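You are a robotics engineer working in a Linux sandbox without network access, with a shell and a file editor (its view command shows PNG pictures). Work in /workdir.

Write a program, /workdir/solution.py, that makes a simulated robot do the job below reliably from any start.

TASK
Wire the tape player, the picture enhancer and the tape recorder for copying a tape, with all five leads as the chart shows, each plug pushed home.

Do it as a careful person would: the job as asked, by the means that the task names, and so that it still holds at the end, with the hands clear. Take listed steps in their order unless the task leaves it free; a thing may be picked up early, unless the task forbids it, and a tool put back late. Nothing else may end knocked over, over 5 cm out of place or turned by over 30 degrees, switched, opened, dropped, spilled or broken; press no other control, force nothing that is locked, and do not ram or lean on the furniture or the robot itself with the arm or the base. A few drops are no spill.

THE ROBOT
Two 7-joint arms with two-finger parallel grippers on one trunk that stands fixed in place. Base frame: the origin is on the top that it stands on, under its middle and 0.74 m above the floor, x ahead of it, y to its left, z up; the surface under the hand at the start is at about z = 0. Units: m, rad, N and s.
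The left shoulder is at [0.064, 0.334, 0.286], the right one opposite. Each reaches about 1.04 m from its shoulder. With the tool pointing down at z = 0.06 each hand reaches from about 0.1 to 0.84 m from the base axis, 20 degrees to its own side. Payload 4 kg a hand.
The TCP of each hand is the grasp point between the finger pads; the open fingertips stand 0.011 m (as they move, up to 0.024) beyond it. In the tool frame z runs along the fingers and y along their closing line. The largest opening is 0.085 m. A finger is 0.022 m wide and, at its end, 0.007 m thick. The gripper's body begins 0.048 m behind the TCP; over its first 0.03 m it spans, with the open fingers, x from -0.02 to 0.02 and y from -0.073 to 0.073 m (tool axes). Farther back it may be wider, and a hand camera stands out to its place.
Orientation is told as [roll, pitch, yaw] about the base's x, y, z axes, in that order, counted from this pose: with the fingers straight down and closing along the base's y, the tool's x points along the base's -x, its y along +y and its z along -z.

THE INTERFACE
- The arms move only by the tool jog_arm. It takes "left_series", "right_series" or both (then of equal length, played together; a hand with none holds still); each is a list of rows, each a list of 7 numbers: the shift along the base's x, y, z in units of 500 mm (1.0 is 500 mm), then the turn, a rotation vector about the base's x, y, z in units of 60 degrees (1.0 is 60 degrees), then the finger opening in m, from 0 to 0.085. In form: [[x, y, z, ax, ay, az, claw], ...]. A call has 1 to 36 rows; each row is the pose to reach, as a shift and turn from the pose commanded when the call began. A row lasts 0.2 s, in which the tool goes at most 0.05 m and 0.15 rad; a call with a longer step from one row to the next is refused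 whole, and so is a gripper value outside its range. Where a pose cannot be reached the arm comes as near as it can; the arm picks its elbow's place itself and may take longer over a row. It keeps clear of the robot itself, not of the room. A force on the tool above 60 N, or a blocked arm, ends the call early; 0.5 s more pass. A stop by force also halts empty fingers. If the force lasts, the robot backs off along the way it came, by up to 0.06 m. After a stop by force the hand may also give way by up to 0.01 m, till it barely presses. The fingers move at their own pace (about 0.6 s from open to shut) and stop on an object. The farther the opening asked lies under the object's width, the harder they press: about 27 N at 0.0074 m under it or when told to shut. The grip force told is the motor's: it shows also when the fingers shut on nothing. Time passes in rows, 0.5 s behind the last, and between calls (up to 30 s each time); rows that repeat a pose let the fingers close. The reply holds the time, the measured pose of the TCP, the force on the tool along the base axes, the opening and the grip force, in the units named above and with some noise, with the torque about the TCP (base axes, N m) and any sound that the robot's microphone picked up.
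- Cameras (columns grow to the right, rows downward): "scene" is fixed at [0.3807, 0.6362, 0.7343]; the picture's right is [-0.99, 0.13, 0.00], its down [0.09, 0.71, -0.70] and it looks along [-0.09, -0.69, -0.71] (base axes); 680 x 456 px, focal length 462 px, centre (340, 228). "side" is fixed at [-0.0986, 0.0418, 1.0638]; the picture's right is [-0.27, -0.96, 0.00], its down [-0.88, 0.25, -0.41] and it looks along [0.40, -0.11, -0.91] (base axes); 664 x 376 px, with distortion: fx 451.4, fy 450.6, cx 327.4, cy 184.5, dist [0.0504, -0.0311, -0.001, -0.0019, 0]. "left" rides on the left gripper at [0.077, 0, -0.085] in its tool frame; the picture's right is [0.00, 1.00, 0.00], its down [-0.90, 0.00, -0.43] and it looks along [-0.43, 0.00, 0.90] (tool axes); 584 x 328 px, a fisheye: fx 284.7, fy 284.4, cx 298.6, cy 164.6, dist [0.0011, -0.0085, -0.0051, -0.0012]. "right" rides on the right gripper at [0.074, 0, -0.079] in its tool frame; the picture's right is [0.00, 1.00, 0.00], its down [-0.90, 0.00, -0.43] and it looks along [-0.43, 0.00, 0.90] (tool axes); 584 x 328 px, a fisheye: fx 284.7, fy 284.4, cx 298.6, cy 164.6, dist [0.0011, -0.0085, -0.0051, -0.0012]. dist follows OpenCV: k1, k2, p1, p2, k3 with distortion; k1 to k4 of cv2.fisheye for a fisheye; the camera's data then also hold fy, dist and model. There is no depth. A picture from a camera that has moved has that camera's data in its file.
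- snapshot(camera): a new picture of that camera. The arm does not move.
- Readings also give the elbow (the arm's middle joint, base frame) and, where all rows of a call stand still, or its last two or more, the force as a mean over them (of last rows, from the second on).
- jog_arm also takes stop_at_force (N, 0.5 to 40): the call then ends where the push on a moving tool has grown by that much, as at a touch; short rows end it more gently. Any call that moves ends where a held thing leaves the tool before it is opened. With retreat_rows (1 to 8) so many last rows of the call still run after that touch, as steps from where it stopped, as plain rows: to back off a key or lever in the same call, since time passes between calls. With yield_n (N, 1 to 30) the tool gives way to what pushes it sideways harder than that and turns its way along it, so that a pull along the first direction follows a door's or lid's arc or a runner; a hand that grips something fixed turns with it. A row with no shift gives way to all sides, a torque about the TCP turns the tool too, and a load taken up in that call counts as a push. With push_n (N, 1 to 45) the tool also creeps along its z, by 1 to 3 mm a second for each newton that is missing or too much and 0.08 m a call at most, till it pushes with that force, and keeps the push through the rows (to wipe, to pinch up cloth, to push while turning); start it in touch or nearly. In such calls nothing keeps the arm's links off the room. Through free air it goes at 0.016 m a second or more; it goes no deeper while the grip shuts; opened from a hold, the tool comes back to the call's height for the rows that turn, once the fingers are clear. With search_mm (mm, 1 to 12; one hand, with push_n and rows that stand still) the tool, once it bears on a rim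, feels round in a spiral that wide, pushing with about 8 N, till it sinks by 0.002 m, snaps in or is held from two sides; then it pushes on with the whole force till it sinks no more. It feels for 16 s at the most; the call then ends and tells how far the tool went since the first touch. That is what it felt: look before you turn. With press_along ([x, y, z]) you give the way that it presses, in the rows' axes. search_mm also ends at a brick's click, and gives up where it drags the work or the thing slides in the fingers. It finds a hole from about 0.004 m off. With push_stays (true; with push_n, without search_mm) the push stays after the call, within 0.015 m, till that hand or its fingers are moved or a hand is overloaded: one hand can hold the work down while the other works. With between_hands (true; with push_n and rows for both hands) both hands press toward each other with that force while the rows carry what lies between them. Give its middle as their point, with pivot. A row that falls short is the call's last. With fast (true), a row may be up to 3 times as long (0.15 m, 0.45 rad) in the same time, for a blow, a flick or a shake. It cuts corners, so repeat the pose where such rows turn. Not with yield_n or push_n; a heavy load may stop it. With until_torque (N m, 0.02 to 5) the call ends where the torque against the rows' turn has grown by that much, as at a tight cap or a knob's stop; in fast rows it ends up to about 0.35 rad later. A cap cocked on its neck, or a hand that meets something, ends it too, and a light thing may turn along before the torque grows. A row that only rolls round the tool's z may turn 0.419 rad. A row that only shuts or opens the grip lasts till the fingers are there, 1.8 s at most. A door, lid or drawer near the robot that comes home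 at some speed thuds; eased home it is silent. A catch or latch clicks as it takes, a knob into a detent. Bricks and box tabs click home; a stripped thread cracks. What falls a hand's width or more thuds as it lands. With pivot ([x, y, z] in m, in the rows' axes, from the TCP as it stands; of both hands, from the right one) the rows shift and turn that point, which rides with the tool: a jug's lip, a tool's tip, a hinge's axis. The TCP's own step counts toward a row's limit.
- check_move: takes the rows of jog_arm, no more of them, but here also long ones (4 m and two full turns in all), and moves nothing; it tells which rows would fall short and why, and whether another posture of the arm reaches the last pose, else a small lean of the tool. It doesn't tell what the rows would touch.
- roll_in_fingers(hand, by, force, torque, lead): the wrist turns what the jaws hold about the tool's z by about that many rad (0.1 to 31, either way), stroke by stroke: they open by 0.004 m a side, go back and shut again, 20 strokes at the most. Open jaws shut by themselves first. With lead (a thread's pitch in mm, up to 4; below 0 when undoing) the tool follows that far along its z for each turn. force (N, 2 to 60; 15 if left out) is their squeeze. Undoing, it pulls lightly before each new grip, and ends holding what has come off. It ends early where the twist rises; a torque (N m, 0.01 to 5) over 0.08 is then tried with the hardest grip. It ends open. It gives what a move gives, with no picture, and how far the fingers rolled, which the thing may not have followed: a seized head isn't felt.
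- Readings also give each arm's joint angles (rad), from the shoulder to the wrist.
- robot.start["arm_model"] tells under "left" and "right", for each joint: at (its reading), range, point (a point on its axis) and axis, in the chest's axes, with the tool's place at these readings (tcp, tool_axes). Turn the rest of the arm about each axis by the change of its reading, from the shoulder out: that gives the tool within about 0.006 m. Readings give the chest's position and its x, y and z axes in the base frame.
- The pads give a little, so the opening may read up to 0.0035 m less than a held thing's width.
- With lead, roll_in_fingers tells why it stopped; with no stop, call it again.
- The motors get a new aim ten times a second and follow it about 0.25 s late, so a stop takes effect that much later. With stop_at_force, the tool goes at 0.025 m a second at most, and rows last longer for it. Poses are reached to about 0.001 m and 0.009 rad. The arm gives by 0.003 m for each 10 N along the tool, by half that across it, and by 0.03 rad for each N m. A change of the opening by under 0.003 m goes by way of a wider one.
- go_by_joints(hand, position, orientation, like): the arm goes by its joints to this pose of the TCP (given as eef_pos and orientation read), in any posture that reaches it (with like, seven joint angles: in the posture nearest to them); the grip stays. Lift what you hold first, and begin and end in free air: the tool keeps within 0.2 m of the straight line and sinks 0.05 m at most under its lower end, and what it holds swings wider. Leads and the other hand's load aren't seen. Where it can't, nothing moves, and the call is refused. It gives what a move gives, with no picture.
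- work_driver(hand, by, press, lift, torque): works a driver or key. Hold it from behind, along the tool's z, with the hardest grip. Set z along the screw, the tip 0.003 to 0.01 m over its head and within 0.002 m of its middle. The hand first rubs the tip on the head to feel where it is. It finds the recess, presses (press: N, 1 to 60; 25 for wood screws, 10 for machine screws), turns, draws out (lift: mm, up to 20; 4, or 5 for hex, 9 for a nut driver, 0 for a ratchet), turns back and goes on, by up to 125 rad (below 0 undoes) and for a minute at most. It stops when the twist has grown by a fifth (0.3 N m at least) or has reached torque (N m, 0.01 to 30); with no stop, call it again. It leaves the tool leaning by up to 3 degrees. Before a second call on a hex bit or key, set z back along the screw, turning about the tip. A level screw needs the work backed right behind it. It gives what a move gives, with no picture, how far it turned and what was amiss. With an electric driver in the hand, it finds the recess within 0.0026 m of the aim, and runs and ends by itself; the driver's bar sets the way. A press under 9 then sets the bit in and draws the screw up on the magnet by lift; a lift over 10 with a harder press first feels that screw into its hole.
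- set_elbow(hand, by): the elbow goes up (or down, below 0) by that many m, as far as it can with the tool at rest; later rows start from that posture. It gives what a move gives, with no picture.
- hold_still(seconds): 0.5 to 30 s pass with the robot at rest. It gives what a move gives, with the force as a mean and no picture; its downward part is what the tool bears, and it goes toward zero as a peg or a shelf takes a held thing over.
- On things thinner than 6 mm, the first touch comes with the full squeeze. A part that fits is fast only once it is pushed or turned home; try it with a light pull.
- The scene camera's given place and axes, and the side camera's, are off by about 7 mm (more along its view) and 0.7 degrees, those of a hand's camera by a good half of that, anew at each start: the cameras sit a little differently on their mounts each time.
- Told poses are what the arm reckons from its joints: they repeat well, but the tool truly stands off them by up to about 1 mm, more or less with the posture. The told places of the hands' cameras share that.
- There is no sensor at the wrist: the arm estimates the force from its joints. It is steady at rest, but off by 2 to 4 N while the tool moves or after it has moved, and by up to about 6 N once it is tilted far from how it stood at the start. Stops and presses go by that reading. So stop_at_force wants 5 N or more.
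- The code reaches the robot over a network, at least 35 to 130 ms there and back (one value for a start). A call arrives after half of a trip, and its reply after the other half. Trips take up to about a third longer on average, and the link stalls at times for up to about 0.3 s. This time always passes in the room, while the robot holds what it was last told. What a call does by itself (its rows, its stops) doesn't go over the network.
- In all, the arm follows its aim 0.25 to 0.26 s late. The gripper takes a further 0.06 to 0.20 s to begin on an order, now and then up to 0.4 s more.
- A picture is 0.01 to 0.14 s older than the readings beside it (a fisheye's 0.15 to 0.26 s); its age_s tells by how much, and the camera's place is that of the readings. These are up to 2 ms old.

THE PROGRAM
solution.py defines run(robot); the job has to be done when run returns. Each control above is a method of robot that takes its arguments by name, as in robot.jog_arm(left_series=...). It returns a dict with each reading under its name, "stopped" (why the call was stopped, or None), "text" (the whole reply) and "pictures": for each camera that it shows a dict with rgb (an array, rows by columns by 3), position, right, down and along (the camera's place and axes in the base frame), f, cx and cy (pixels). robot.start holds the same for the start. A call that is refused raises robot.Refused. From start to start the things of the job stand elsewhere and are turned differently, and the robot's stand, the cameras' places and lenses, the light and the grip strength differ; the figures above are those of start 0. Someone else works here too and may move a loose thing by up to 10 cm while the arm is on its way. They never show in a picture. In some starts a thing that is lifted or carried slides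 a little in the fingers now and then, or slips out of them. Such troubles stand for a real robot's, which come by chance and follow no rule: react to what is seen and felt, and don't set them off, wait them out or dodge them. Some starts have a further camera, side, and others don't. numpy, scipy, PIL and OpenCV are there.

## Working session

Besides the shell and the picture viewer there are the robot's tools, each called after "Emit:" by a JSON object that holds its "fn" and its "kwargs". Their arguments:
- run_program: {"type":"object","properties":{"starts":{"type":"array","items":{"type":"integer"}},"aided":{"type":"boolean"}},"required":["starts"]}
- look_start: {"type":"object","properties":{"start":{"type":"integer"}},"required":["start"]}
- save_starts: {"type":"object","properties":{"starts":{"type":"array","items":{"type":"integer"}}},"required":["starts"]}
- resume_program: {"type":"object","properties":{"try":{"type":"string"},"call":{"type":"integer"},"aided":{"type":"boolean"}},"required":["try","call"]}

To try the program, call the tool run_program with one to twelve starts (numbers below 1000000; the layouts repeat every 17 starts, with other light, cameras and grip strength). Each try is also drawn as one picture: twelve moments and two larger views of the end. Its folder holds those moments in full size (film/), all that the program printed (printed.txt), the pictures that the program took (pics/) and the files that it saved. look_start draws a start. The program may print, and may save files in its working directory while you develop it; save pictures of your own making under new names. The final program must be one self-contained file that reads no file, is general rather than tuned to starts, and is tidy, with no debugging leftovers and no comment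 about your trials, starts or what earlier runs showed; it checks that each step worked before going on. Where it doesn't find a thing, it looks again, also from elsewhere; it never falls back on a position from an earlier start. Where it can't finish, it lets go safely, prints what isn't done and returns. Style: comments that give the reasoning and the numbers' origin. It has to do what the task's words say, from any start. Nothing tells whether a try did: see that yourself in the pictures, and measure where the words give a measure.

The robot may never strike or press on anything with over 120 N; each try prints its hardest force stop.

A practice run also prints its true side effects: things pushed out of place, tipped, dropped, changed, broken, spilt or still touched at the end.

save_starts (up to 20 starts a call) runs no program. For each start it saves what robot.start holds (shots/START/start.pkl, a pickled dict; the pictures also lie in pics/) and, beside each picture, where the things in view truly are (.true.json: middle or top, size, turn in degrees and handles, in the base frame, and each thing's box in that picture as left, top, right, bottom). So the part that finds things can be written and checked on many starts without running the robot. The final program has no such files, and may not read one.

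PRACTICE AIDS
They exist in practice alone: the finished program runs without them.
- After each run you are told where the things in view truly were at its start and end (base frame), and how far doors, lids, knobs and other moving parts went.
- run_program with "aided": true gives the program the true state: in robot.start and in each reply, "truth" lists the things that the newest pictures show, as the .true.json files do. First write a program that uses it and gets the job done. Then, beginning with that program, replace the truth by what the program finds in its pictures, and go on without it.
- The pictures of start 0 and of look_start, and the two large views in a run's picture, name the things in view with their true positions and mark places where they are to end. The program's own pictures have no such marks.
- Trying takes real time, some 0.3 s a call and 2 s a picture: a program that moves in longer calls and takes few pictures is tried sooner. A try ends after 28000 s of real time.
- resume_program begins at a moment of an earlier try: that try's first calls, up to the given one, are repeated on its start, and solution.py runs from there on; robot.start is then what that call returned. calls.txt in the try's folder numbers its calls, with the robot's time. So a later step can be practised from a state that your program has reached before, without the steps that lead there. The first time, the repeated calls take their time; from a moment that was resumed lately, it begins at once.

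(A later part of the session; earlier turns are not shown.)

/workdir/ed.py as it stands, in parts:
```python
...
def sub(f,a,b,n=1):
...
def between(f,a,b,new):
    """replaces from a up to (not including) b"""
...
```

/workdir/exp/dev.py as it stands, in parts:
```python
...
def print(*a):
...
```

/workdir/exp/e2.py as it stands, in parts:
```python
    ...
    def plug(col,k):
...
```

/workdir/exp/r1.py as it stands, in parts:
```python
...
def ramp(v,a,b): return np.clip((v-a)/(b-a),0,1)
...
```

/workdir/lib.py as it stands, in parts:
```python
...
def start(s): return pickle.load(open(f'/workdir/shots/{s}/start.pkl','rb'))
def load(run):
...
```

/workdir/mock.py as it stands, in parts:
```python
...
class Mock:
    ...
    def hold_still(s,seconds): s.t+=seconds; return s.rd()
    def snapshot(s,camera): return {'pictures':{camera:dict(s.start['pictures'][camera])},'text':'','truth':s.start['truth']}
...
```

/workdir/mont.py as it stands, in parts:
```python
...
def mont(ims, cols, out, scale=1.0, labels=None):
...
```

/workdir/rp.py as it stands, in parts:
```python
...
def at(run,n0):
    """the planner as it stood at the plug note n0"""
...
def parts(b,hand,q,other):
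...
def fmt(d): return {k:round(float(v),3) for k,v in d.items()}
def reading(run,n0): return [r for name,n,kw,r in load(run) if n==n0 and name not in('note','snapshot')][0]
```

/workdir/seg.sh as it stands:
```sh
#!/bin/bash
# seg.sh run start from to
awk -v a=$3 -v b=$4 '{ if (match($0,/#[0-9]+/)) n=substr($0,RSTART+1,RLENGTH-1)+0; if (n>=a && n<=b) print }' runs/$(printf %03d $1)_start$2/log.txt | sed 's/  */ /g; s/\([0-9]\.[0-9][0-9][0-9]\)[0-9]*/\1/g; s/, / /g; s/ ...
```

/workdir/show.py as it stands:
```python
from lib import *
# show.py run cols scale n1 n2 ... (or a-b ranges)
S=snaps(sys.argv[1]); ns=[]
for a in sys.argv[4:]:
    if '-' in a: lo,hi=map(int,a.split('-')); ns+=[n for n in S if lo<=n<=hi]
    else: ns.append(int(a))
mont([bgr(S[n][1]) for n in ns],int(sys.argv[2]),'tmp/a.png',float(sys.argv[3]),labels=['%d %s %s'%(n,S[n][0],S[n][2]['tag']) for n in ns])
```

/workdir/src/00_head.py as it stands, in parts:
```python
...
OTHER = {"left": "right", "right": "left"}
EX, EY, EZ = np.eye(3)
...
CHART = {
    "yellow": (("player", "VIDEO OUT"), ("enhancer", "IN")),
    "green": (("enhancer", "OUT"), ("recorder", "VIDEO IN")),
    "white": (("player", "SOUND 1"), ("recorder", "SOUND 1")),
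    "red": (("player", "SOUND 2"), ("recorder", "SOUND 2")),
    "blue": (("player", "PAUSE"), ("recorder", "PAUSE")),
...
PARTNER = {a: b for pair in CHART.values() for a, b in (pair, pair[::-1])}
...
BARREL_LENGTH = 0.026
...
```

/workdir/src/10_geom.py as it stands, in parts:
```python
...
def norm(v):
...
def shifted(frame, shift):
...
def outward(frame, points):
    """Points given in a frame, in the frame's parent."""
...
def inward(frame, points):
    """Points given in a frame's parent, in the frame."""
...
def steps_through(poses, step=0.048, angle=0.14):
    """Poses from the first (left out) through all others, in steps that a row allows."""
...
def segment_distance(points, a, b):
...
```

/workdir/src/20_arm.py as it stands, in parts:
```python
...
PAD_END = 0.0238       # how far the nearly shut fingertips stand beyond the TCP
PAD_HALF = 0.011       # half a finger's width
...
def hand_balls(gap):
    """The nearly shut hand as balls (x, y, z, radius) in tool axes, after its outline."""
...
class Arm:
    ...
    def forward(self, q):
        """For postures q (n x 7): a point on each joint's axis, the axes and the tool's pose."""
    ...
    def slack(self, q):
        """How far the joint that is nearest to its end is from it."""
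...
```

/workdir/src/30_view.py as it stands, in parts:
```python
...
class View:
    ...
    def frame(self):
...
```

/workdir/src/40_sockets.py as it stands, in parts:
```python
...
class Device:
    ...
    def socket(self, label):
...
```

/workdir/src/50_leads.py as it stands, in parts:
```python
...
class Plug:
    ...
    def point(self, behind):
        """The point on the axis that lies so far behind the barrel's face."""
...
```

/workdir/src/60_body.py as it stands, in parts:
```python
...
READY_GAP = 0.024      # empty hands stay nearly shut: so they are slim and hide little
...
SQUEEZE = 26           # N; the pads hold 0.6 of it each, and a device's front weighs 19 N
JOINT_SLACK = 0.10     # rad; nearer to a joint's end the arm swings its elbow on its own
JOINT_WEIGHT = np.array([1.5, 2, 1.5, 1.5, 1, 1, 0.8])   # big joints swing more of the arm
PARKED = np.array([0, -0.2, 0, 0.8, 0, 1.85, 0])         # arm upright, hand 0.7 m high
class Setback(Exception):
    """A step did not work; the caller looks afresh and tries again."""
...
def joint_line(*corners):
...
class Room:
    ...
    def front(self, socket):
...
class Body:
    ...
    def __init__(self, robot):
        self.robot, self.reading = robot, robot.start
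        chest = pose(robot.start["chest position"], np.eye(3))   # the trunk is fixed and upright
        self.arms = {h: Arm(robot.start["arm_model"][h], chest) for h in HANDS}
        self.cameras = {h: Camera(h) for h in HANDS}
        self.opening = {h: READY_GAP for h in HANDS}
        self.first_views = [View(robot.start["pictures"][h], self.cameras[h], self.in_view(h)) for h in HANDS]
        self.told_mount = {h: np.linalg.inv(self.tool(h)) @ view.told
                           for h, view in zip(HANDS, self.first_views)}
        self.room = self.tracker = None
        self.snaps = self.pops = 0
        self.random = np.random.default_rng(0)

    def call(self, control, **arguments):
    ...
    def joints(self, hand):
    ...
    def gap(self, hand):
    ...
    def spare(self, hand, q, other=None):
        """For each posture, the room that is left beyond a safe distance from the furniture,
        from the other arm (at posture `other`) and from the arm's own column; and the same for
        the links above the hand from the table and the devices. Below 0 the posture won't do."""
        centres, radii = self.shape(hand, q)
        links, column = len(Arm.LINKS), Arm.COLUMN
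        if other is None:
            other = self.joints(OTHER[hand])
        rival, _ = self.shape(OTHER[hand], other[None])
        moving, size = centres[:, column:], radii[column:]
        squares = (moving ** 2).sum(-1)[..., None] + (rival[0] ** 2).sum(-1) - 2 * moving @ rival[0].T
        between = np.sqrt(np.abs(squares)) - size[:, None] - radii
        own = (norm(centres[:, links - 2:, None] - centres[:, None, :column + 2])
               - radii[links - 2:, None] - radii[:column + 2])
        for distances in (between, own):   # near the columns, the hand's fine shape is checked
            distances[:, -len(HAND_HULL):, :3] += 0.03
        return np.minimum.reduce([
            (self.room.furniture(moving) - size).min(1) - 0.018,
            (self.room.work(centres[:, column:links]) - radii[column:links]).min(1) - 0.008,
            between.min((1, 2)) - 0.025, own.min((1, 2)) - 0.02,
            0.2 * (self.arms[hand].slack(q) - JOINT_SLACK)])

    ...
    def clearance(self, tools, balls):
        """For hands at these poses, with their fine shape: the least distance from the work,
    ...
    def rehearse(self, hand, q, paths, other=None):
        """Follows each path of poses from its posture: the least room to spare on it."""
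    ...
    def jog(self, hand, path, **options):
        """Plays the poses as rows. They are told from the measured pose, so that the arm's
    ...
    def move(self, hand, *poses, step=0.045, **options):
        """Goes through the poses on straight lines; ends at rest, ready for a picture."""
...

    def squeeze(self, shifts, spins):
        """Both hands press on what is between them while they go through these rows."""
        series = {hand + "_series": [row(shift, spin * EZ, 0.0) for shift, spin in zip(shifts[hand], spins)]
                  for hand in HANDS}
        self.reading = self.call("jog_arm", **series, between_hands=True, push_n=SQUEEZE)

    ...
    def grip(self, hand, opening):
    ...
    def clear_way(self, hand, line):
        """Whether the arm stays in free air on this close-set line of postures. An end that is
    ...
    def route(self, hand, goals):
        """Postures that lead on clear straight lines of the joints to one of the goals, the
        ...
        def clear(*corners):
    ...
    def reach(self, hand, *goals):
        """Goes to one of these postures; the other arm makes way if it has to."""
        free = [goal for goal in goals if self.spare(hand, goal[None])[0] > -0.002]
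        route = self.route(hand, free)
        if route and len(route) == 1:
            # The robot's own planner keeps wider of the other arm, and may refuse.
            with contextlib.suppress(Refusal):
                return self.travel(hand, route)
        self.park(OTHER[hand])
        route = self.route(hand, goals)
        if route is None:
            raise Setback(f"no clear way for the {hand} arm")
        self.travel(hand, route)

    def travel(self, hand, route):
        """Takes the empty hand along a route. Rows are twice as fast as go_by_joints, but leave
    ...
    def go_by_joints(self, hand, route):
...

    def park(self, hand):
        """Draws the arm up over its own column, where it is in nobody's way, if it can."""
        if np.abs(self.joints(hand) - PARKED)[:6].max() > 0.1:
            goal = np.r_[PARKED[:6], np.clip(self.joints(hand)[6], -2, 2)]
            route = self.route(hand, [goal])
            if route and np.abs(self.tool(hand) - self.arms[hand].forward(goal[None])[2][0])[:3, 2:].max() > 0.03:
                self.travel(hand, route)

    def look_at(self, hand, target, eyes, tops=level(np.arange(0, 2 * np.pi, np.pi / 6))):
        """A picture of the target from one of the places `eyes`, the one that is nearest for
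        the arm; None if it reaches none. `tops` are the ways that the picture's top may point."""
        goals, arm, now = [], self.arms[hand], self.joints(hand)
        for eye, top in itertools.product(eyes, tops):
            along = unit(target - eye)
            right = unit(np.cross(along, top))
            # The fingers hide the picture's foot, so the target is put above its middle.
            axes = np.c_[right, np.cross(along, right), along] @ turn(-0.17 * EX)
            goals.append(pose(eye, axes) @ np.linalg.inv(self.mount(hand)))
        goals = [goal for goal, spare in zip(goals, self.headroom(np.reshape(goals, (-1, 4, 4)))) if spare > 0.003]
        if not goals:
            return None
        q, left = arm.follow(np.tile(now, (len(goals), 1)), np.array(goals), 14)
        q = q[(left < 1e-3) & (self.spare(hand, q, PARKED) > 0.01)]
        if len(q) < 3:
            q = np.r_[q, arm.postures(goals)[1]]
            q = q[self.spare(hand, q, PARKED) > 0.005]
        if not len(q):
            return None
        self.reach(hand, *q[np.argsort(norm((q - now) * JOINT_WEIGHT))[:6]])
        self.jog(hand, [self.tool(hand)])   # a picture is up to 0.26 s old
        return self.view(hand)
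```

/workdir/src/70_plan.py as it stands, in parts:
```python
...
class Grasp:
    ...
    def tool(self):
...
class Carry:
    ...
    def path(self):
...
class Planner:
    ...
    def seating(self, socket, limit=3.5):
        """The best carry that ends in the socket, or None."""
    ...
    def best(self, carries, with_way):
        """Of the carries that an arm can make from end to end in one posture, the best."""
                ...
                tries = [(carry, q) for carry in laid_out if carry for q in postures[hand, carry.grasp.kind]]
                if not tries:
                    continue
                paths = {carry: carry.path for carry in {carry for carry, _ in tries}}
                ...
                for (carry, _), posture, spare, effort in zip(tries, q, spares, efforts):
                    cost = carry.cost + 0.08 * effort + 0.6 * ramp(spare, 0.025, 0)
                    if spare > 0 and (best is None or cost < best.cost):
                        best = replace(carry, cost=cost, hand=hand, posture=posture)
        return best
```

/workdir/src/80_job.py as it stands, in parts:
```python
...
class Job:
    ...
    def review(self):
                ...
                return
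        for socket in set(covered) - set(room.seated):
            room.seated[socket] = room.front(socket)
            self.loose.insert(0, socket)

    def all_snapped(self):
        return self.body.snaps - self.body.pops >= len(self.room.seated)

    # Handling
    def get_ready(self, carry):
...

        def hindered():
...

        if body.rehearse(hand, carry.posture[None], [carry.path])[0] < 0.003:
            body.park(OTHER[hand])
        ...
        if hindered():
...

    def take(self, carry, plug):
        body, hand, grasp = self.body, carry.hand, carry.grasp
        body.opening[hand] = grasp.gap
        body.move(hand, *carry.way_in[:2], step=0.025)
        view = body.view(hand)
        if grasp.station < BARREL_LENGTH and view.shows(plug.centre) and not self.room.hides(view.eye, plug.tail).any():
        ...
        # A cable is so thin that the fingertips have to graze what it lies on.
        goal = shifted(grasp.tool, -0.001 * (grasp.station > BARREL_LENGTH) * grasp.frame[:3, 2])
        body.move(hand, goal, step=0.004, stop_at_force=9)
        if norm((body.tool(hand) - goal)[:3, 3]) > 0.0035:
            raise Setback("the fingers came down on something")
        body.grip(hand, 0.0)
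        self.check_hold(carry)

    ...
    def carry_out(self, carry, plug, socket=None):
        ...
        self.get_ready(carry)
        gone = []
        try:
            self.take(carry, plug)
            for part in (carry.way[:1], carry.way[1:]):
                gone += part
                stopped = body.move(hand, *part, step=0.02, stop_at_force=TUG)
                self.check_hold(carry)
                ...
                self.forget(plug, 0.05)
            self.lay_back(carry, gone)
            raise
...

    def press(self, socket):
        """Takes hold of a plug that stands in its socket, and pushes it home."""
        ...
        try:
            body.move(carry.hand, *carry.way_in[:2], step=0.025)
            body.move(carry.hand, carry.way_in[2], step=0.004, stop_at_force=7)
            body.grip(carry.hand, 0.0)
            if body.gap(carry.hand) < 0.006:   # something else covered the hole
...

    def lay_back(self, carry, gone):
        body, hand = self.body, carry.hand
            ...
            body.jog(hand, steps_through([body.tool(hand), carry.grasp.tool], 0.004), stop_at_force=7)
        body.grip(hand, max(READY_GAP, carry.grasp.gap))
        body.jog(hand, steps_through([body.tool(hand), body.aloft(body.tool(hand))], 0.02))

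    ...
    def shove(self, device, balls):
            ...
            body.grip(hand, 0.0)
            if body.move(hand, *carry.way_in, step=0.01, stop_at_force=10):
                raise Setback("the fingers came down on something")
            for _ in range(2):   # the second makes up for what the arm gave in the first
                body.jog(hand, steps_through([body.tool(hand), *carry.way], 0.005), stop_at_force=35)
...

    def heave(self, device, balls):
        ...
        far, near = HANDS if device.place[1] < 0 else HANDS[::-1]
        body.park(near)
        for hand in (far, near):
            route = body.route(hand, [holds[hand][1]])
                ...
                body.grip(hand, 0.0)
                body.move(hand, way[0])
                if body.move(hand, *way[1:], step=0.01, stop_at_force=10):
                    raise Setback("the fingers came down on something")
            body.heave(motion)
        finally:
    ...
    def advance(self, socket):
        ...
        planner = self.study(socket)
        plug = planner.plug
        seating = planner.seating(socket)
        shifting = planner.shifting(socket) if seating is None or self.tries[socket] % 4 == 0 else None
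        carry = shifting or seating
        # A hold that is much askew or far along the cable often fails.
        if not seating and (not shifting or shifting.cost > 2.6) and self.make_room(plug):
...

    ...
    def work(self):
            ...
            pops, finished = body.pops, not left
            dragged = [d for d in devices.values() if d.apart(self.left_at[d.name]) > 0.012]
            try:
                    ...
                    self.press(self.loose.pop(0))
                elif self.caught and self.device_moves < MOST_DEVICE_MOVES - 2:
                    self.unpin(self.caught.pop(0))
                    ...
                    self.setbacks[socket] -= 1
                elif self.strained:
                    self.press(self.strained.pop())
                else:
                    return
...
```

```bash
cd /workdir && export OMP_NUM_THREADS=1 OPENBLAS_NUM_THREADS=1; cat > t17.py <<'E'
from rp import *
b,P,s,V=at('37.53',181)
c=P.seating(s); print(c.hand,c.posture,c.cost); print(b.joints('left'),b.joints('right'))
print(fmt(parts(b,'left',c.posture[None],b.joints('right'))))
print(fmt(parts(b,'left',b.joints('left')[None],b.joints('right'))))
line=joint_line(b.joints('left'),c.posture)
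for q in line[::8]: print(q.round(2),fmt(parts(b,'left',q[None],b.joints('right'))))
t=time.time(); print(b.route('left',[c.posture]),time.time()-t)
p=np.r_[PARKED[:6],0]
print(b.clear_way('left',joint_line(b.joints('left'),p)),b.clear_way('left',joint_line(p,c.posture)))
print(b.arms['left'].low,b.arms['left'].high)
E
python3 t17.py
```

```text
left [-1.6588 -1.3875 -1.7964  2.3544  2.6254 -0.9005  1.6391] 1.6788719927865619
[ 1.019 -1.574  1.311  2.32   0.932  1.45   1.943] [ 0.017 -0.197  0.01   0.796  0.003  1.854  0.756]
{'furn': 0.042, 'work': 0.041, 'other': 0.093, 'own': 0.052, 'slack': 0.015, 'head': 0.0}
{'furn': 0.311, 'work': 0.03, 'other': 0.586, 'own': 0.05, 'slack': 0.022, 'head': 0.028}
[ 1.02 -1.57  1.31  2.32  0.93  1.45  1.94] {'furn': 0.311, 'work': 0.03, 'other': 0.586, 'own': 0.05, 'slack': 0.022, 'head': 0.028}
[ 0.74 -1.55  0.99  2.32  1.11  1.21  1.91] {'furn': 0.294, 'work': 0.032, 'other': 0.574, 'own': 0.097, 'slack': 0.021, 'head': 0.121}
[ 0.47 -1.54  0.67  2.33  1.28  0.97  1.88] {'furn': 0.274, 'work': 0.033, 'other': 0.557, 'own': 0.102, 'slack': 0.021, 'head': 0.208}
[ 0.2  -1.52  0.35  2.33  1.45  0.73  1.85] {'furn': 0.252, 'work': 0.034, 'other': 0.537, 'own': 0.1, 'slack': 0.02, 'head': 0.267}
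[-0.08 -1.5   0.04  2.33  1.63  0.49  1.82] {'furn': 0.221, 'work': 0.035, 'other': 0.514, 'own': 0.098, 'slack': 0.019, 'head': 0.3}
[-0.35 -1.48 -0.28  2.34  1.8   0.24  1.79] {'furn': 0.108, 'work': 0.036, 'other': 0.412, 'own': 0.096, 'slack': 0.019, 'head': 0.304}
[-0.63 -1.46 -0.6   2.34  1.97  0.    1.76] {'furn': 0.016, 'work': 0.037, 'other': 0.318, 'own': 0.094, 'slack': 0.018, 'head': 0.28}
[-0.9  -1.44 -0.92  2.34  2.15 -0.24  1.72] {'furn': -0.056, 'work': 0.038, 'other': 0.258, 'own': 0.092, 'slack': 0.017, 'head': 0.157}
[-1.18 -1.42 -1.24  2.35  2.32 -0.48  1.69] {'furn': -0.075, 'work': 0.039, 'other': 0.166, 'own': 0.09, 'slack': 0.016, 'head': 0.005}
[-1.45 -1.4  -1.56  2.35  2.5  -0.72  1.66] {'furn': -0.024, 'work': 0.04, 'other': 0.1, 'own': 0.086, 'slack': 0.016, 'head': -0.026}
[array([ 1.0139, -1.3397,  1.0581,  2.1683,  0.6033,  1.5388,  1.9465]), array([-1.4   , -0.4523, -0.8791,  2.005 ,  2.4723, -0.1564,  1.4628]), array([-1.5666, -1.1821, -1.4433,  2.3083,  2.9689, -1.0684,  1.6895]), array([-1.6588, -1.3875, -1.7964,  2.3544,  2.6254, -0.9005,  1.6391])] 1.1564602851867676
True False
[-3.0543 -2.1991 -3.0543  0.0349 -3.0543 -2.042  -3.0543] [3.0543 2.1991 3.0543 2.5307 3.0543 2.042  3.0543]
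```

```bash
cd /workdir && export OMP_NUM_THREADS=1 OPENBLAS_NUM_THREADS=1; cat exp/r3.py; cat > t18.py <<'E'
from rp import *
import re
# calls with a large force outside of deliberate pushes
for d in sorted(glob.glob('runs/%03d_*'%int(sys.argv[1]))):
    for l in open(d+'/log.txt'):
        m=re.search(r'#(\d+) \S+ (\w+) \S+ (\w+) (\[.*?\]) F (\[.*?\])',l)
        if m and m[2] not in('push_home','heave','shove','press') and norm(np.array(eval(m[5])))>11: print(d[5:],m[1],m[2],m[3],m[4],m[5],l.strip().split('gap')[1][7:60])
E
python3 t18.py 37; grep -h "stopped in row" runs/037_start55/log.txt | cut -c1-250; sed -n 255,259p runs/037_start54/calls.txt | cut -c1-200
```

```text
import numpy as np
np.set_printoptions(precision=1,suppress=True,linewidth=170)
def run(robot):
    h='left' if robot.start['left_finger_gap']<0.016 else 'right'; P0=np.array(robot.start[h+'_eef_pos'])
    def tr():
        for c in (h,'scene'):
            T=robot.snapshot(camera=c)['truth']; o=[(t['centre'],t['foot_top_z'],t['tilt']) for t in T if t['name'].endswith('plug') and np.linalg.norm(t['centre']-P0)<0.035]
            if o: return o,[(t['centre'],t['foot_top_z']) for t in T if t['name'].endswith('enhancer')]
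    def j(tag,n=2,g=0.0,d=(0,0,0),**o):
        r=robot.jog_arm(**{h+'_series':[[*(np.array(d)/.5),0,0,0,g]]*n},**o)
        print(tag,'%.1f'%r['time'],1000*(r[h+'_eef_pos']-P0),r[h+'_wrist_force'],r[h+'_ft_torque'],r['stopped'],tr()); return r
    print(tr())
    D=dict(press_along=[0,0,-1])
    j('18',push_n=18,**D)
    j('18x8',8,push_n=18,**D)
    j('18 yield',8,push_n=18,yield_n=3,**D)
    j('25',4,push_n=25,**D)
    j('open',g=0.024)
    j('wait',10,g=0.024)
037_start54 257 take left [0.3929, -0.1003, 0.059] [-5.6, 5.6, 17.9] 
037_start55 454 carry_out left [0.4534, -0.1638, 0.1256] [-2.1, -2.1, 11.8]  heard: pop stopped in row 2 (left hand): the force o
    #156 345.2 push_home jog left [0.4618, -0.0319, 0.0914] F [0.03, -0.26, 8.63] gap 0.0129 the left tool went since the first touch: [-0.004, 0.0021, -0.0096] heard: snap stopped in row 2 (left hand): it sank and bears again, or is held from two si
    #349 839.7 push_home jog left [0.4464, 0.3194, 0.1065] F [-0.19, -0.5, 7.51] gap 0.0129 the left tool went since the first touch: [-0.0019, -0.0009, -0.0144] heard: snap stopped in row 2 (left hand): it sank and bears again, or is held from two s
    #454 1064.3 carry_out jog left [0.4534, -0.1638, 0.1256] F [-2.1, -2.1, 11.8] gap 0.0037 heard: pop stopped in row 2 (left hand): the force on the tool passed its limit at 60 N (the readings are from after the stop); the commanded pose is now the
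255 483.9 s go_by_joints
256 488.7 s go_by_joints
257 491.5 s jog_arm
258 491.6 s snapshot
259 493.9 s jog_arm
```

```bash
cd /workdir && export OMP_NUM_THREADS=1 OPENBLAS_NUM_THREADS=1; ./seg.sh 37 55 428 462 | cut -c1-170; python3 show.py 37.55 3 0.9 444-452
```

```text
 #428 survey right [0.348 -0.427 0.342] F [0.34 -0.64 0.42] gap 0.023
 #430 survey left [0.375 0.285 0.343] F [0.9 -1.4 1.3] gap 0.024
 #431 survey left [0.354 0.413 0.343] F [1.1 -1.5 0.3] gap 0.024
 #432 survey left [0.354 0.413 0.343] F [1.13 -1.2 0.4] gap 0.024
 guess #433 green [ 0.474 -0.069 0.066] head 66 match 0.34
 #434 close_views right [0.351 -0.328 0.718] F [0.3 0.4 -0.5] gap 0.023
 #435 close_views left [0.382 -0.088 0.201] F [1.6 0.5 0.7] gap 0.024
 #436 close_views left [0.382 -0.088 0.201] F [2.08 0.67 -0.05] gap 0.024
 #438 close_views left [0.352 -0.043 0.188] F [2.5 0.6 3.7] gap 0.024
 #439 close_views left [0.306 -0.036 0.186] F [3.3 0.4 2.4] gap 0.024
 #440 close_views left [0.306 -0.036 0.186] F [2.52 0.13 1.61] gap 0.024
 guess #441 green [ 0.470 -0.158 0.096] head 100 match 0.80
 #442 close_views right [0.479 -0.175 0.238] F [2.1 0.6 0.9] gap 0.023
 #443 close_views right [0.479 -0.175 0.239] F [2.03 0.8 0.42] gap 0.023
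 #445 close_views right [0.432 -0.170 0.234] F [1.2 -0.4 -0.9] gap 0.023
 #446 close_views right [0.432 -0.170 0.234] F [0.93 -0.29 -1.12] gap 0.023
 PLUG #447 [ 0.468 -0.161 0.094] head -146 tilt -81 match 0.56 err [-4. -0.4 4.2] yaw -71.0 tilt 5
 SEAT left roll 30 lean 32 skew 0 rev 0 st 0.019 side 180 to [ 0.47 -0.161 0.094] cost 1.45
 #448 get_ready right [0.351 -0.327 0.718] F [0.5 0.5 -0.3] gap 0.023
 #449 get_ready left [0.428 -0.162 0.223] F [1.3 0.5 0.5] gap 0.024
 #450 take left [0.428 -0.163 0.114] F [1.5 0.4 1.5] gap 0.023
 #452 take left [0.451 -0.162 0.111] F [-2.9 1.2 4.4] gap 0.023
 #453 take left [0.452 -0.162 0.112] F [-1.98 0.9 4.84] gap 0.012
 #454 carry_out left [0.453 -0.163 0.125] F [-2.1 -2.1 11.8] gap 0.003 heard: pop stopped in row 2 (left hand): the force on the tool passed its limit
 #455 lay_back left [0.430 -0.162 0.112] F [2.8 -2.3 9.4] gap 0.003
 #456 lay_back left [0.446 -0.161 0.111] F [-1.7 0.8 4.9] gap 0.003 TOUCH r6
 #457 lay_back left [0.445 -0.161 0.110] F [-0.87 0.8 5.04] gap 0.023
 #458 lay_back left [0.445 -0.160 0.238] F [-0.6 0.5 0.6] gap 0.023
Setback: the fingers 3.7 mm apart do not hold the lead as they should.
 REVIEW #458 enhancer
 #459 review left [0.350 0.328 0.718] F [2.7 1.1 2.4] gap 0.023
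 #460 review right [0.460 -0.010 0.306] F [0.4 -0.6 0.1] gap 0.023
 #461 review right [0.460 -0.010 0.306] F [0.9 -0.31 -0.06] gap 0.023
 seated 9 snaps 10 pops 1
 REVIEW #462 player
```

View /workdir/tmp/a.png

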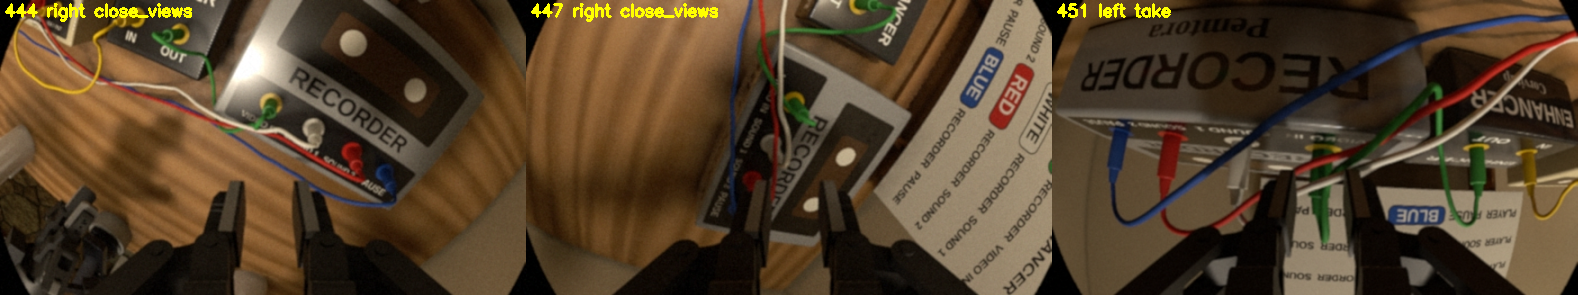

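```bash
cd /workdir && cat > solution.py <<'E'
def run(robot):
    print(robot.start['left_wrist_force'], robot.start['left_ft_torque'], robot.start['left_orientation'], robot.start['left_joint angles'])
    for c in ('scene','side','right','left'):
        try: robot.snapshot(camera=c)
        except Exception as e: print(c,e)
    r=robot.hold_still(seconds=1); print(r['left_wrist_force'],r['left_ft_torque'])
E
```

```text
(no output)
```

Emit:
{"fn": "resume_program", "kwargs": {"try": "037_start54", "call": 257, "aided": true}}

```text
start 54: the program ran to its end; ended at 494 s after 5 calls; force stops 0; side effects: dub enhancer is still touched; picture: runs/038_start54/film.png
truly, at the start (base frame, m): yellow lead middle [0.404, 0.018, 0.031]; yellow plug middle [0.348, 0.167, 0.007], turned -167.0 degrees; yellow plug middle [0.527, -0.07, 0.067], turned 73.0 degrees; green lead middle [0.408, -0.378, 0.002]; green plug middle [0.39, -0.209, 0.007], turned 4.0 degrees; green plug middle [0.451, -0.544, 0.006], turned 19.0 degrees; white lead middle [0.315, -0.039, 0.002]; white plug middle [0.298, 0.293, 0.007], turned 11.0 degrees; white plug middle [0.335, -0.37, 0.006], turned 5.0 degrees; red lead middle [0.254, -0.216, 0.002]; red plug middle [0.195, 0.11, 0.007], turned 12.0 degrees; red plug middle [0.312, -0.543, 0.007], turned 18.0 degrees; blue lead middle [0.365, -0.258, 0.004]; blue plug middle [0.322, 0.11, 0.008], turned -76.0 degrees; blue plug middle [0.36, -0.656, 0.007], turned 6.0 degrees; wiring chart middle [0.68, -0.078, 0.186], turned -90.0 degrees
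truly, at the end (base frame, m): yellow lead middle [0.43, -0.018, 0.097]; yellow plug middle [0.466, 0.026, 0.089], turned -108.0 degrees; yellow plug middle [0.465, -0.085, 0.074], turned -179.0 degrees; green lead middle [0.386, -0.206, 0.114]; green plug middle [0.403, -0.121, 0.012], turned -41.0 degrees; green plug middle [0.445, -0.28, 0.089], turned -96.0 degrees; white lead middle [0.315, -0.039, 0.002]; white plug middle [0.298, 0.293, 0.007], turned 15.0 degrees; white plug middle [0.335, -0.37, 0.007], turned 7.0 degrees; red lead middle [0.254, -0.216, 0.002]; red plug middle [0.195, 0.11, 0.007], turned 13.0 degrees; red plug middle [0.312, -0.543, 0.007], turned 18.0 degrees; blue lead middle [0.367, -0.26, 0.014]; blue plug middle [0.312, 0.092, 0.015], turned -17.0 degrees; blue plug middle [0.359, -0.656, 0.007], turned 13.0 degrees; picture enhancer middle [0.483, -0.115, 0.03], turned -90.0 degrees
[-5.6, 5.6, 17.9] [0.11, -0.01, 0.06] [0.693, 0.553, -2.313] [1.131, 0.874, -0.255, 2.009, -1.349, -0.951, -0.391]
[-5.6, 5.9, 18.2] [0.06, -0.02, 0.01]
```

```bash
cd /workdir && export OMP_NUM_THREADS=1 OPENBLAS_NUM_THREADS=1; ls runs/038_start54/pics | grep png | tail -4; cat > t19.py <<'E'
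from rp import *
F=sorted(glob.glob('runs/038_start54/pics/*.png'))[-4:]
ims=[cv2.resize(cv2.imread(f),(680,400)) for f in F]
mont(ims,2,'tmp/a.png',1.0,labels=F)
b,P,s,V=at('37.54',253)
b.reading=reading('37.54',257); T=b.tool('left'); B=hand_balls(0.028)
c=outward(T,B[:,:3]); d=b.room.work(c)-B[:,3]; i=np.argsort(d)[:4]; print(B[i],d[i],c[i]); print(b.room.devices['enhancer'].place)
print(b.clearance([T],B))
E
python3 t19.py; grep "PLUG #25" runs/037_start54/log.txt
```

```text
302_scene.png
303_side.png
304_right.png
305_left.png
 PLUG #252 [ 0.4044 -0.1199  0.013 ] head 24 tilt -23 match 0.87 err [1.4 1.1 1. ] yaw -41.0 tilt 63Traceback (most recent call last):
  File "/workdir/t19.py", line 5, in <module>
    b,P,s,V=at('37.54',253)
    ^^^^^^^
TypeError: cannot unpack non-iterable NoneType object
```

View /workdir/tmp/a.png

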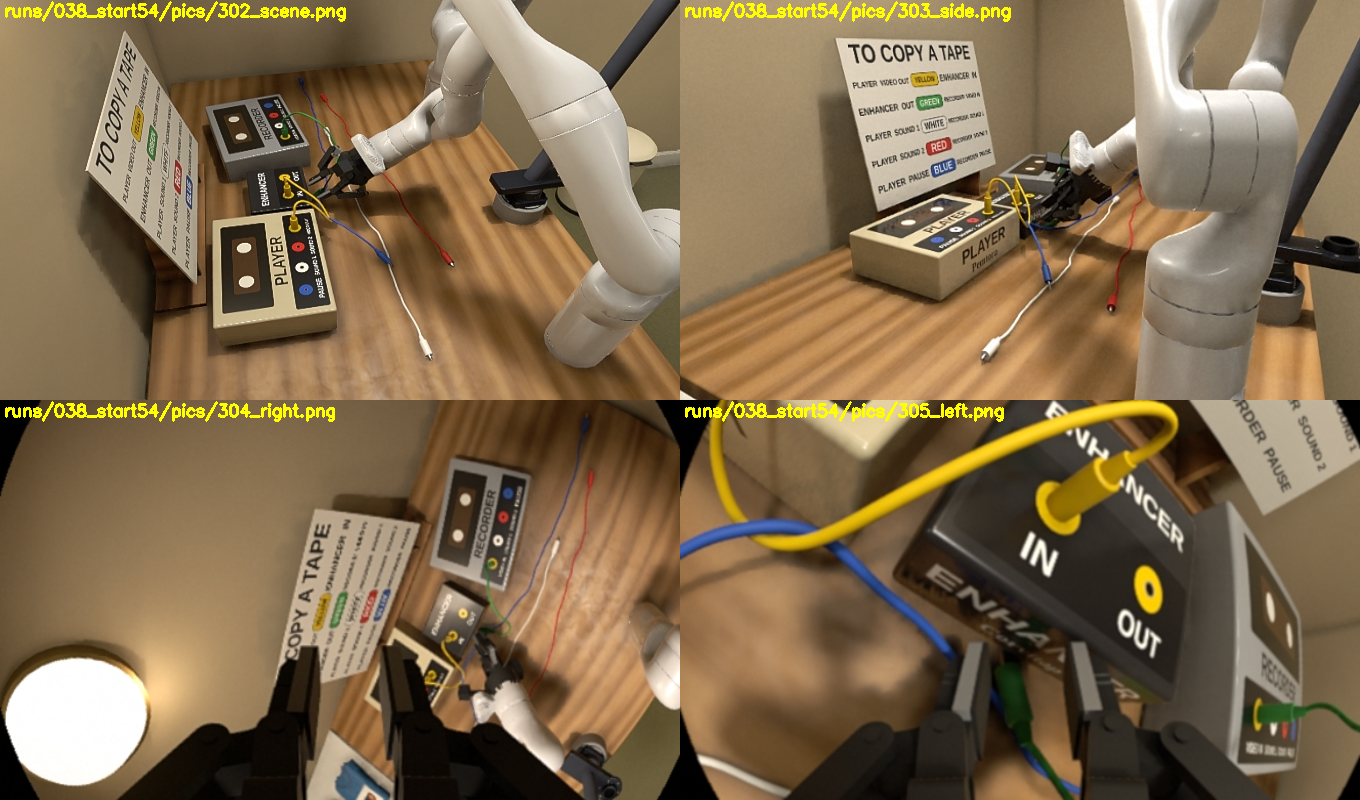

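```bash
cd /workdir && export OMP_NUM_THREADS=1 OPENBLAS_NUM_THREADS=1; cat > t19.py <<'E'
from rp import *
b,P,s,V=at('37.54',252)
b.reading=reading('37.54',257); T=b.tool('left'); B=hand_balls(0.028)
c=outward(T,B[:,:3]); d=b.room.work(c)-B[:,3]; i=np.argsort(d)[:4]; print(B[i],d[i],c[i]); print(b.room.devices['enhancer'].place)
print(b.clearance([shifted(T,z*EZ) for z in (0,-.003,-.006,-.009,-.012)],B))
L=[(kw,r) for name,n,kw,r in load('37.54') if n in(256,257) and name!='note']
print(np.array(L[1][0]['left_series'][-1][:3])*.5+L[0][1]['left_eef_pos'])
corners=outward(T,[(sx*PAD_HALF,sy*(0.014+t),PAD_END) for sx in(1,-1) for sy in (1,-1) for t in (0,.007)])
print(inward(b.room.devices['enhancer'].frame,corners))
E
python3 t19.py
```

```text
[[ 0.008   0.0175  0.0205  0.0037]
 [ 0.      0.0175  0.0203  0.0037]
 [ 0.006   0.02    0.011   0.0065]
 [-0.008   0.0175  0.0205  0.0037]] [0.003  0.0077 0.0087 0.0122] [[ 0.4187 -0.1115  0.0593]
 [ 0.414  -0.1164  0.0552]
 [ 0.4113 -0.1134  0.0658]
 [ 0.4095 -0.1215  0.0509]]
[ 0.4854 -0.1143  0.0003]
(array([0.0037, 0.003 , 0.003 , 0.003 , 0.003 ]), array([0., 0., 0., 0., 0.]))
[ 0.3927 -0.1004  0.0514]
[[-0.0637  0.007   0.0568]
 [-0.0613  0.0016  0.0606]
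 [-0.0732  0.0285  0.0416]
 [-0.0756  0.0338  0.0378]
 [-0.0763 -0.0068  0.0453]
 [-0.0739 -0.0122  0.0491]
 [-0.0858  0.0147  0.03  ]
 [-0.0882  0.02    0.0262]]
```

```bash
cd /workdir && cp -r src old/src_037 && cat ed.py && cat > tmp/e.py <<'E'
import sys; sys.path.insert(0,'/workdir')
from ed import *
sub('60','''            0.2 * (self.arms[hand].slack(q) - JOINT_SLACK)])''','''            np.interp(self.arms[hand].slack(q), *JOINT_ROOM)])''')
sub('60','''JOINT_SLACK = 0.10     # rad; nearer to a joint's end the arm swings its elbow on its own
''','''# What the angle left to a joint's end (rad) is worth as room to spare (m). Within 0.4 rad the arm
# begins to ease its elbow round on its own, and within 0.1 rad it swings it.
JOINT_ROOM = ((-1.0, 0.1, 0.15, 0.4), (-0.22, 0.0, 0.01, 0.025))
''')
sub('60','''    def squeeze(self, shifts, spins):''','''    def feel(self, hand, *poses):
        """The same slowly, ready to stop at a touch."""
        self.move(hand, *poses, step=0.004, stop_at_force=9)
        if norm((self.tool(hand) - poses[-1])[:3, 3]) > 0.0035:
            raise Setback("the fingers came down on something")

    def lower(self, hand, high, low):
        """Comes down from one pose to the other, feeling its way from where the work is near."""
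        way = [high] + steps_through([high, low], 0.005)
        near = self.clearance(way, hand_balls(self.opening[hand]))[0] < 0.014
        self.move(hand, high, way[near.argmax()] if near.any() else low, step=0.025)
        if near.any():
            self.feel(hand, low)

    def squeeze(self, shifts, spins):''')
sub('60','''        self.park(OTHER[hand])
        route = self.route(hand, goals)
''','''        self.make_way(hand)
        route = self.route(hand, goals)
''')
between('60','    def park(self, hand):','    def look_at(','''    def park(self, hand):
        """Draws the arm up over its own column, out of everything's way; tells whether it could."""
        now = self.joints(hand)
        goal = np.r_[PARKED[:6], np.clip(now[6], -2, 2)]
        off = self.tool(hand) - self.arms[hand].forward(goal[None])[2][0]
        if np.abs(now - goal)[:6].max() < 0.1 or np.abs(off[:3, 2:]).max() < 0.03:
            return True
        route = self.route(hand, [goal])
        if route:
            with contextlib.suppress(Refusal):
                self.travel(hand, route)
                return True
        return False

    def make_way(self, hand):
        """Parks the other arm; this one first, if it stands in the way of that."""
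        if not self.park(OTHER[hand]):
            self.park(hand)
            self.park(OTHER[hand])

''')
sub('60','''        self.snaps = self.pops = 0
''','''        self.snaps = self.pops = 0
        self.shunned = []   # (hand, posture) that have failed since a carry was last begun
''')
sub('70','''                    if spare > 0 and (best is None or cost < best.cost):
''','''                    shunned = any(h == hand and norm(p - posture) < 0.6 for h, p in body.shunned)
                    if spare > 0 and not shunned and (best is None or cost < best.cost):
''')
sub('70','0.6 * ramp(spare, 0.025, 0)','0.8 * ramp(spare, 0.025, 0)')
between('80','        if body.rehearse(hand, carry.posture[None], [carry.path])[0] < 0.003:','    def take(','''        body.shunned.append((hand, carry.posture))
        if body.rehearse(hand, carry.posture[None], [carry.path])[0] < 0.003:
            body.make_way(hand)
        body.reach(hand, carry.posture)
        if hindered():
            body.park(OTHER[hand])
        if hindered():
            body.go_by_joints(hand, body.route(hand, [carry.posture]))
        if hindered():
            raise Setback(f"the {hand} arm has no room for the carry")
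        body.shunned.clear()

''')
sub('80','''        body.move(hand, *carry.way_in[:2], step=0.025)
        view = body.view(hand)''','''        body.lower(hand, *carry.way_in[:2])
        view = body.view(hand)''')
sub('80','''        goal = shifted(grasp.tool, -0.001 * (grasp.station > BARREL_LENGTH) * grasp.frame[:3, 2])
        body.move(hand, goal, step=0.004, stop_at_force=9)
        if norm((body.tool(hand) - goal)[:3, 3]) > 0.0035:
            raise Setback("the fingers came down on something")
''','''        deeper = 0.001 * (grasp.station > BARREL_LENGTH)
        body.feel(hand, shifted(grasp.tool, -deeper * grasp.frame[:3, 2]))
''')
sub('80','''        gone = []
''','')
sub('80','''                gone += part
''','')
sub('80','self.lay_back(carry, gone)','self.lay_back(carry)')
sub('80','''            body.move(carry.hand, *carry.way_in[:2], step=0.025)
            body.move(carry.hand, carry.way_in[2], step=0.004, stop_at_force=7)
''','''            body.lower(carry.hand, *carry.way_in[:2])
            body.feel(carry.hand, carry.way_in[2])
''')
between('80','    def lay_back(self, carry, gone):','        body.grip(hand, max(READY_GAP','''    def lay_back(self, carry):
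        """Goes back along the carry with what the fingers hold, lets go and rises."""
        body, hand = self.body, carry.hand
        if body.opening[hand] == 0 and body.gap(hand) > 0.0008:
            here, way = body.tool(hand), [carry.grasp.tool, *carry.way, carry.way_out[0]]
            leg = np.argmin([segment_distance(here[:3, 3], a[:3, 3], b[:3, 3])
                             for a, b in zip(way, way[1:])])
            body.jog(hand, steps_through([here, *way[leg:0:-1]], 0.015))
            for _ in range(2):   # the first stop may be only a taut lead going slack
                body.jog(hand, steps_through([body.tool(hand), way[0]], 0.005), stop_at_force=7)
''')
sub('80','''            if body.move(hand, *carry.way_in, step=0.01, stop_at_force=10):
                raise Setback("the fingers came down on something")
''','''            body.lower(hand, *carry.way_in[:2])
            body.feel(hand, carry.way_in[2])
''')
sub('80','''                body.move(hand, way[0])
                if body.move(hand, *way[1:], step=0.01, stop_at_force=10):
                    raise Setback("the fingers came down on something")
''','''                body.lower(hand, *way[:2])
                body.feel(hand, way[2])
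''')
sub('80','''        body.park(near)
''','''        body.make_way(far)
''')
sub('80','''        for socket in set(covered) - set(room.seated):
            room.seated[socket] = room.front(socket)
            self.loose.insert(0, socket)
''','''        for socket in set(covered) - set(room.seated):
            self.note_standing(socket)

    def note_standing(self, socket):
        self.room.seated[socket] = self.room.front(socket)
        self.loose.insert(0, socket)
''')
sub('80','''        plug = planner.plug
        seating =''','''        plug = planner.plug
        for end in CHART[plug.colour]:
            if norm(plug.point(0) - self.room.socket(end)) < 0.012 and plug.axis[2] < -0.95:
                return self.note_standing(end)
        seating =''')
sub('80','''            dragged = [d for''','''            # A lead is pressed when it is done, before later ones hang in the hand's way.
            strained = [s for s in self.strained if PARTNER[s] in seated or not left]
            dragged = [d for''')
sub('80','''                elif self.strained:
                    self.press(self.strained.pop())
''','')
sub('80','''                elif self.caught and''','''                elif strained:
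                    self.strained.remove(min(strained))
                    self.press(min(strained))
                elif self.caught and''')
E
python3 tmp/e.py; awk 'length>100' src/*.py | wc -l; which black yapf autopep8 pyflakes flake8 pylint ruff; python3 --version
```

```text
import re
def sub(f,a,b,n=1):
    f=f if '/' in f else __import__('glob').glob('/workdir/src/'+f+'*')[0]
    s=open(f).read(); assert s.count(a)>=1,('missing',a[:70]); assert n!=1 or s.count(a)==1,('many',a[:70]); open(f,'w').write(s.replace(a,b))
def between(f,a,b,new):
    """replaces from a up to (not including) b"""
    f=f if '/' in f else __import__('glob').glob('/workdir/src/'+f+'*')[0]
    s=open(f).read(); i=s.index(a); j=len(s) if b is None else s.index(b,i+1); open(f,'w').write(s[:i]+new+s[j:])
114
Python 3.13.15which: no black in (/usr/local/sbin:/usr/local/bin:/usr/sbin:/usr/bin:/sbin:/bin)
which: no yapf in (/usr/local/sbin:/usr/local/bin:/usr/sbin:/usr/bin:/sbin:/bin)
which: no autopep8 in (/usr/local/sbin:/usr/local/bin:/usr/sbin:/usr/bin:/sbin:/bin)
which: no pyflakes in (/usr/local/sbin:/usr/local/bin:/usr/sbin:/usr/bin:/sbin:/bin)
which: no flake8 in (/usr/local/sbin:/usr/local/bin:/usr/sbin:/usr/bin:/sbin:/bin)
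which: no pylint in (/usr/local/sbin:/usr/local/bin:/usr/sbin:/usr/bin:/sbin:/bin)
which: no ruff in (/usr/local/sbin:/usr/local/bin:/usr/sbin:/usr/bin:/sbin:/bin)
```

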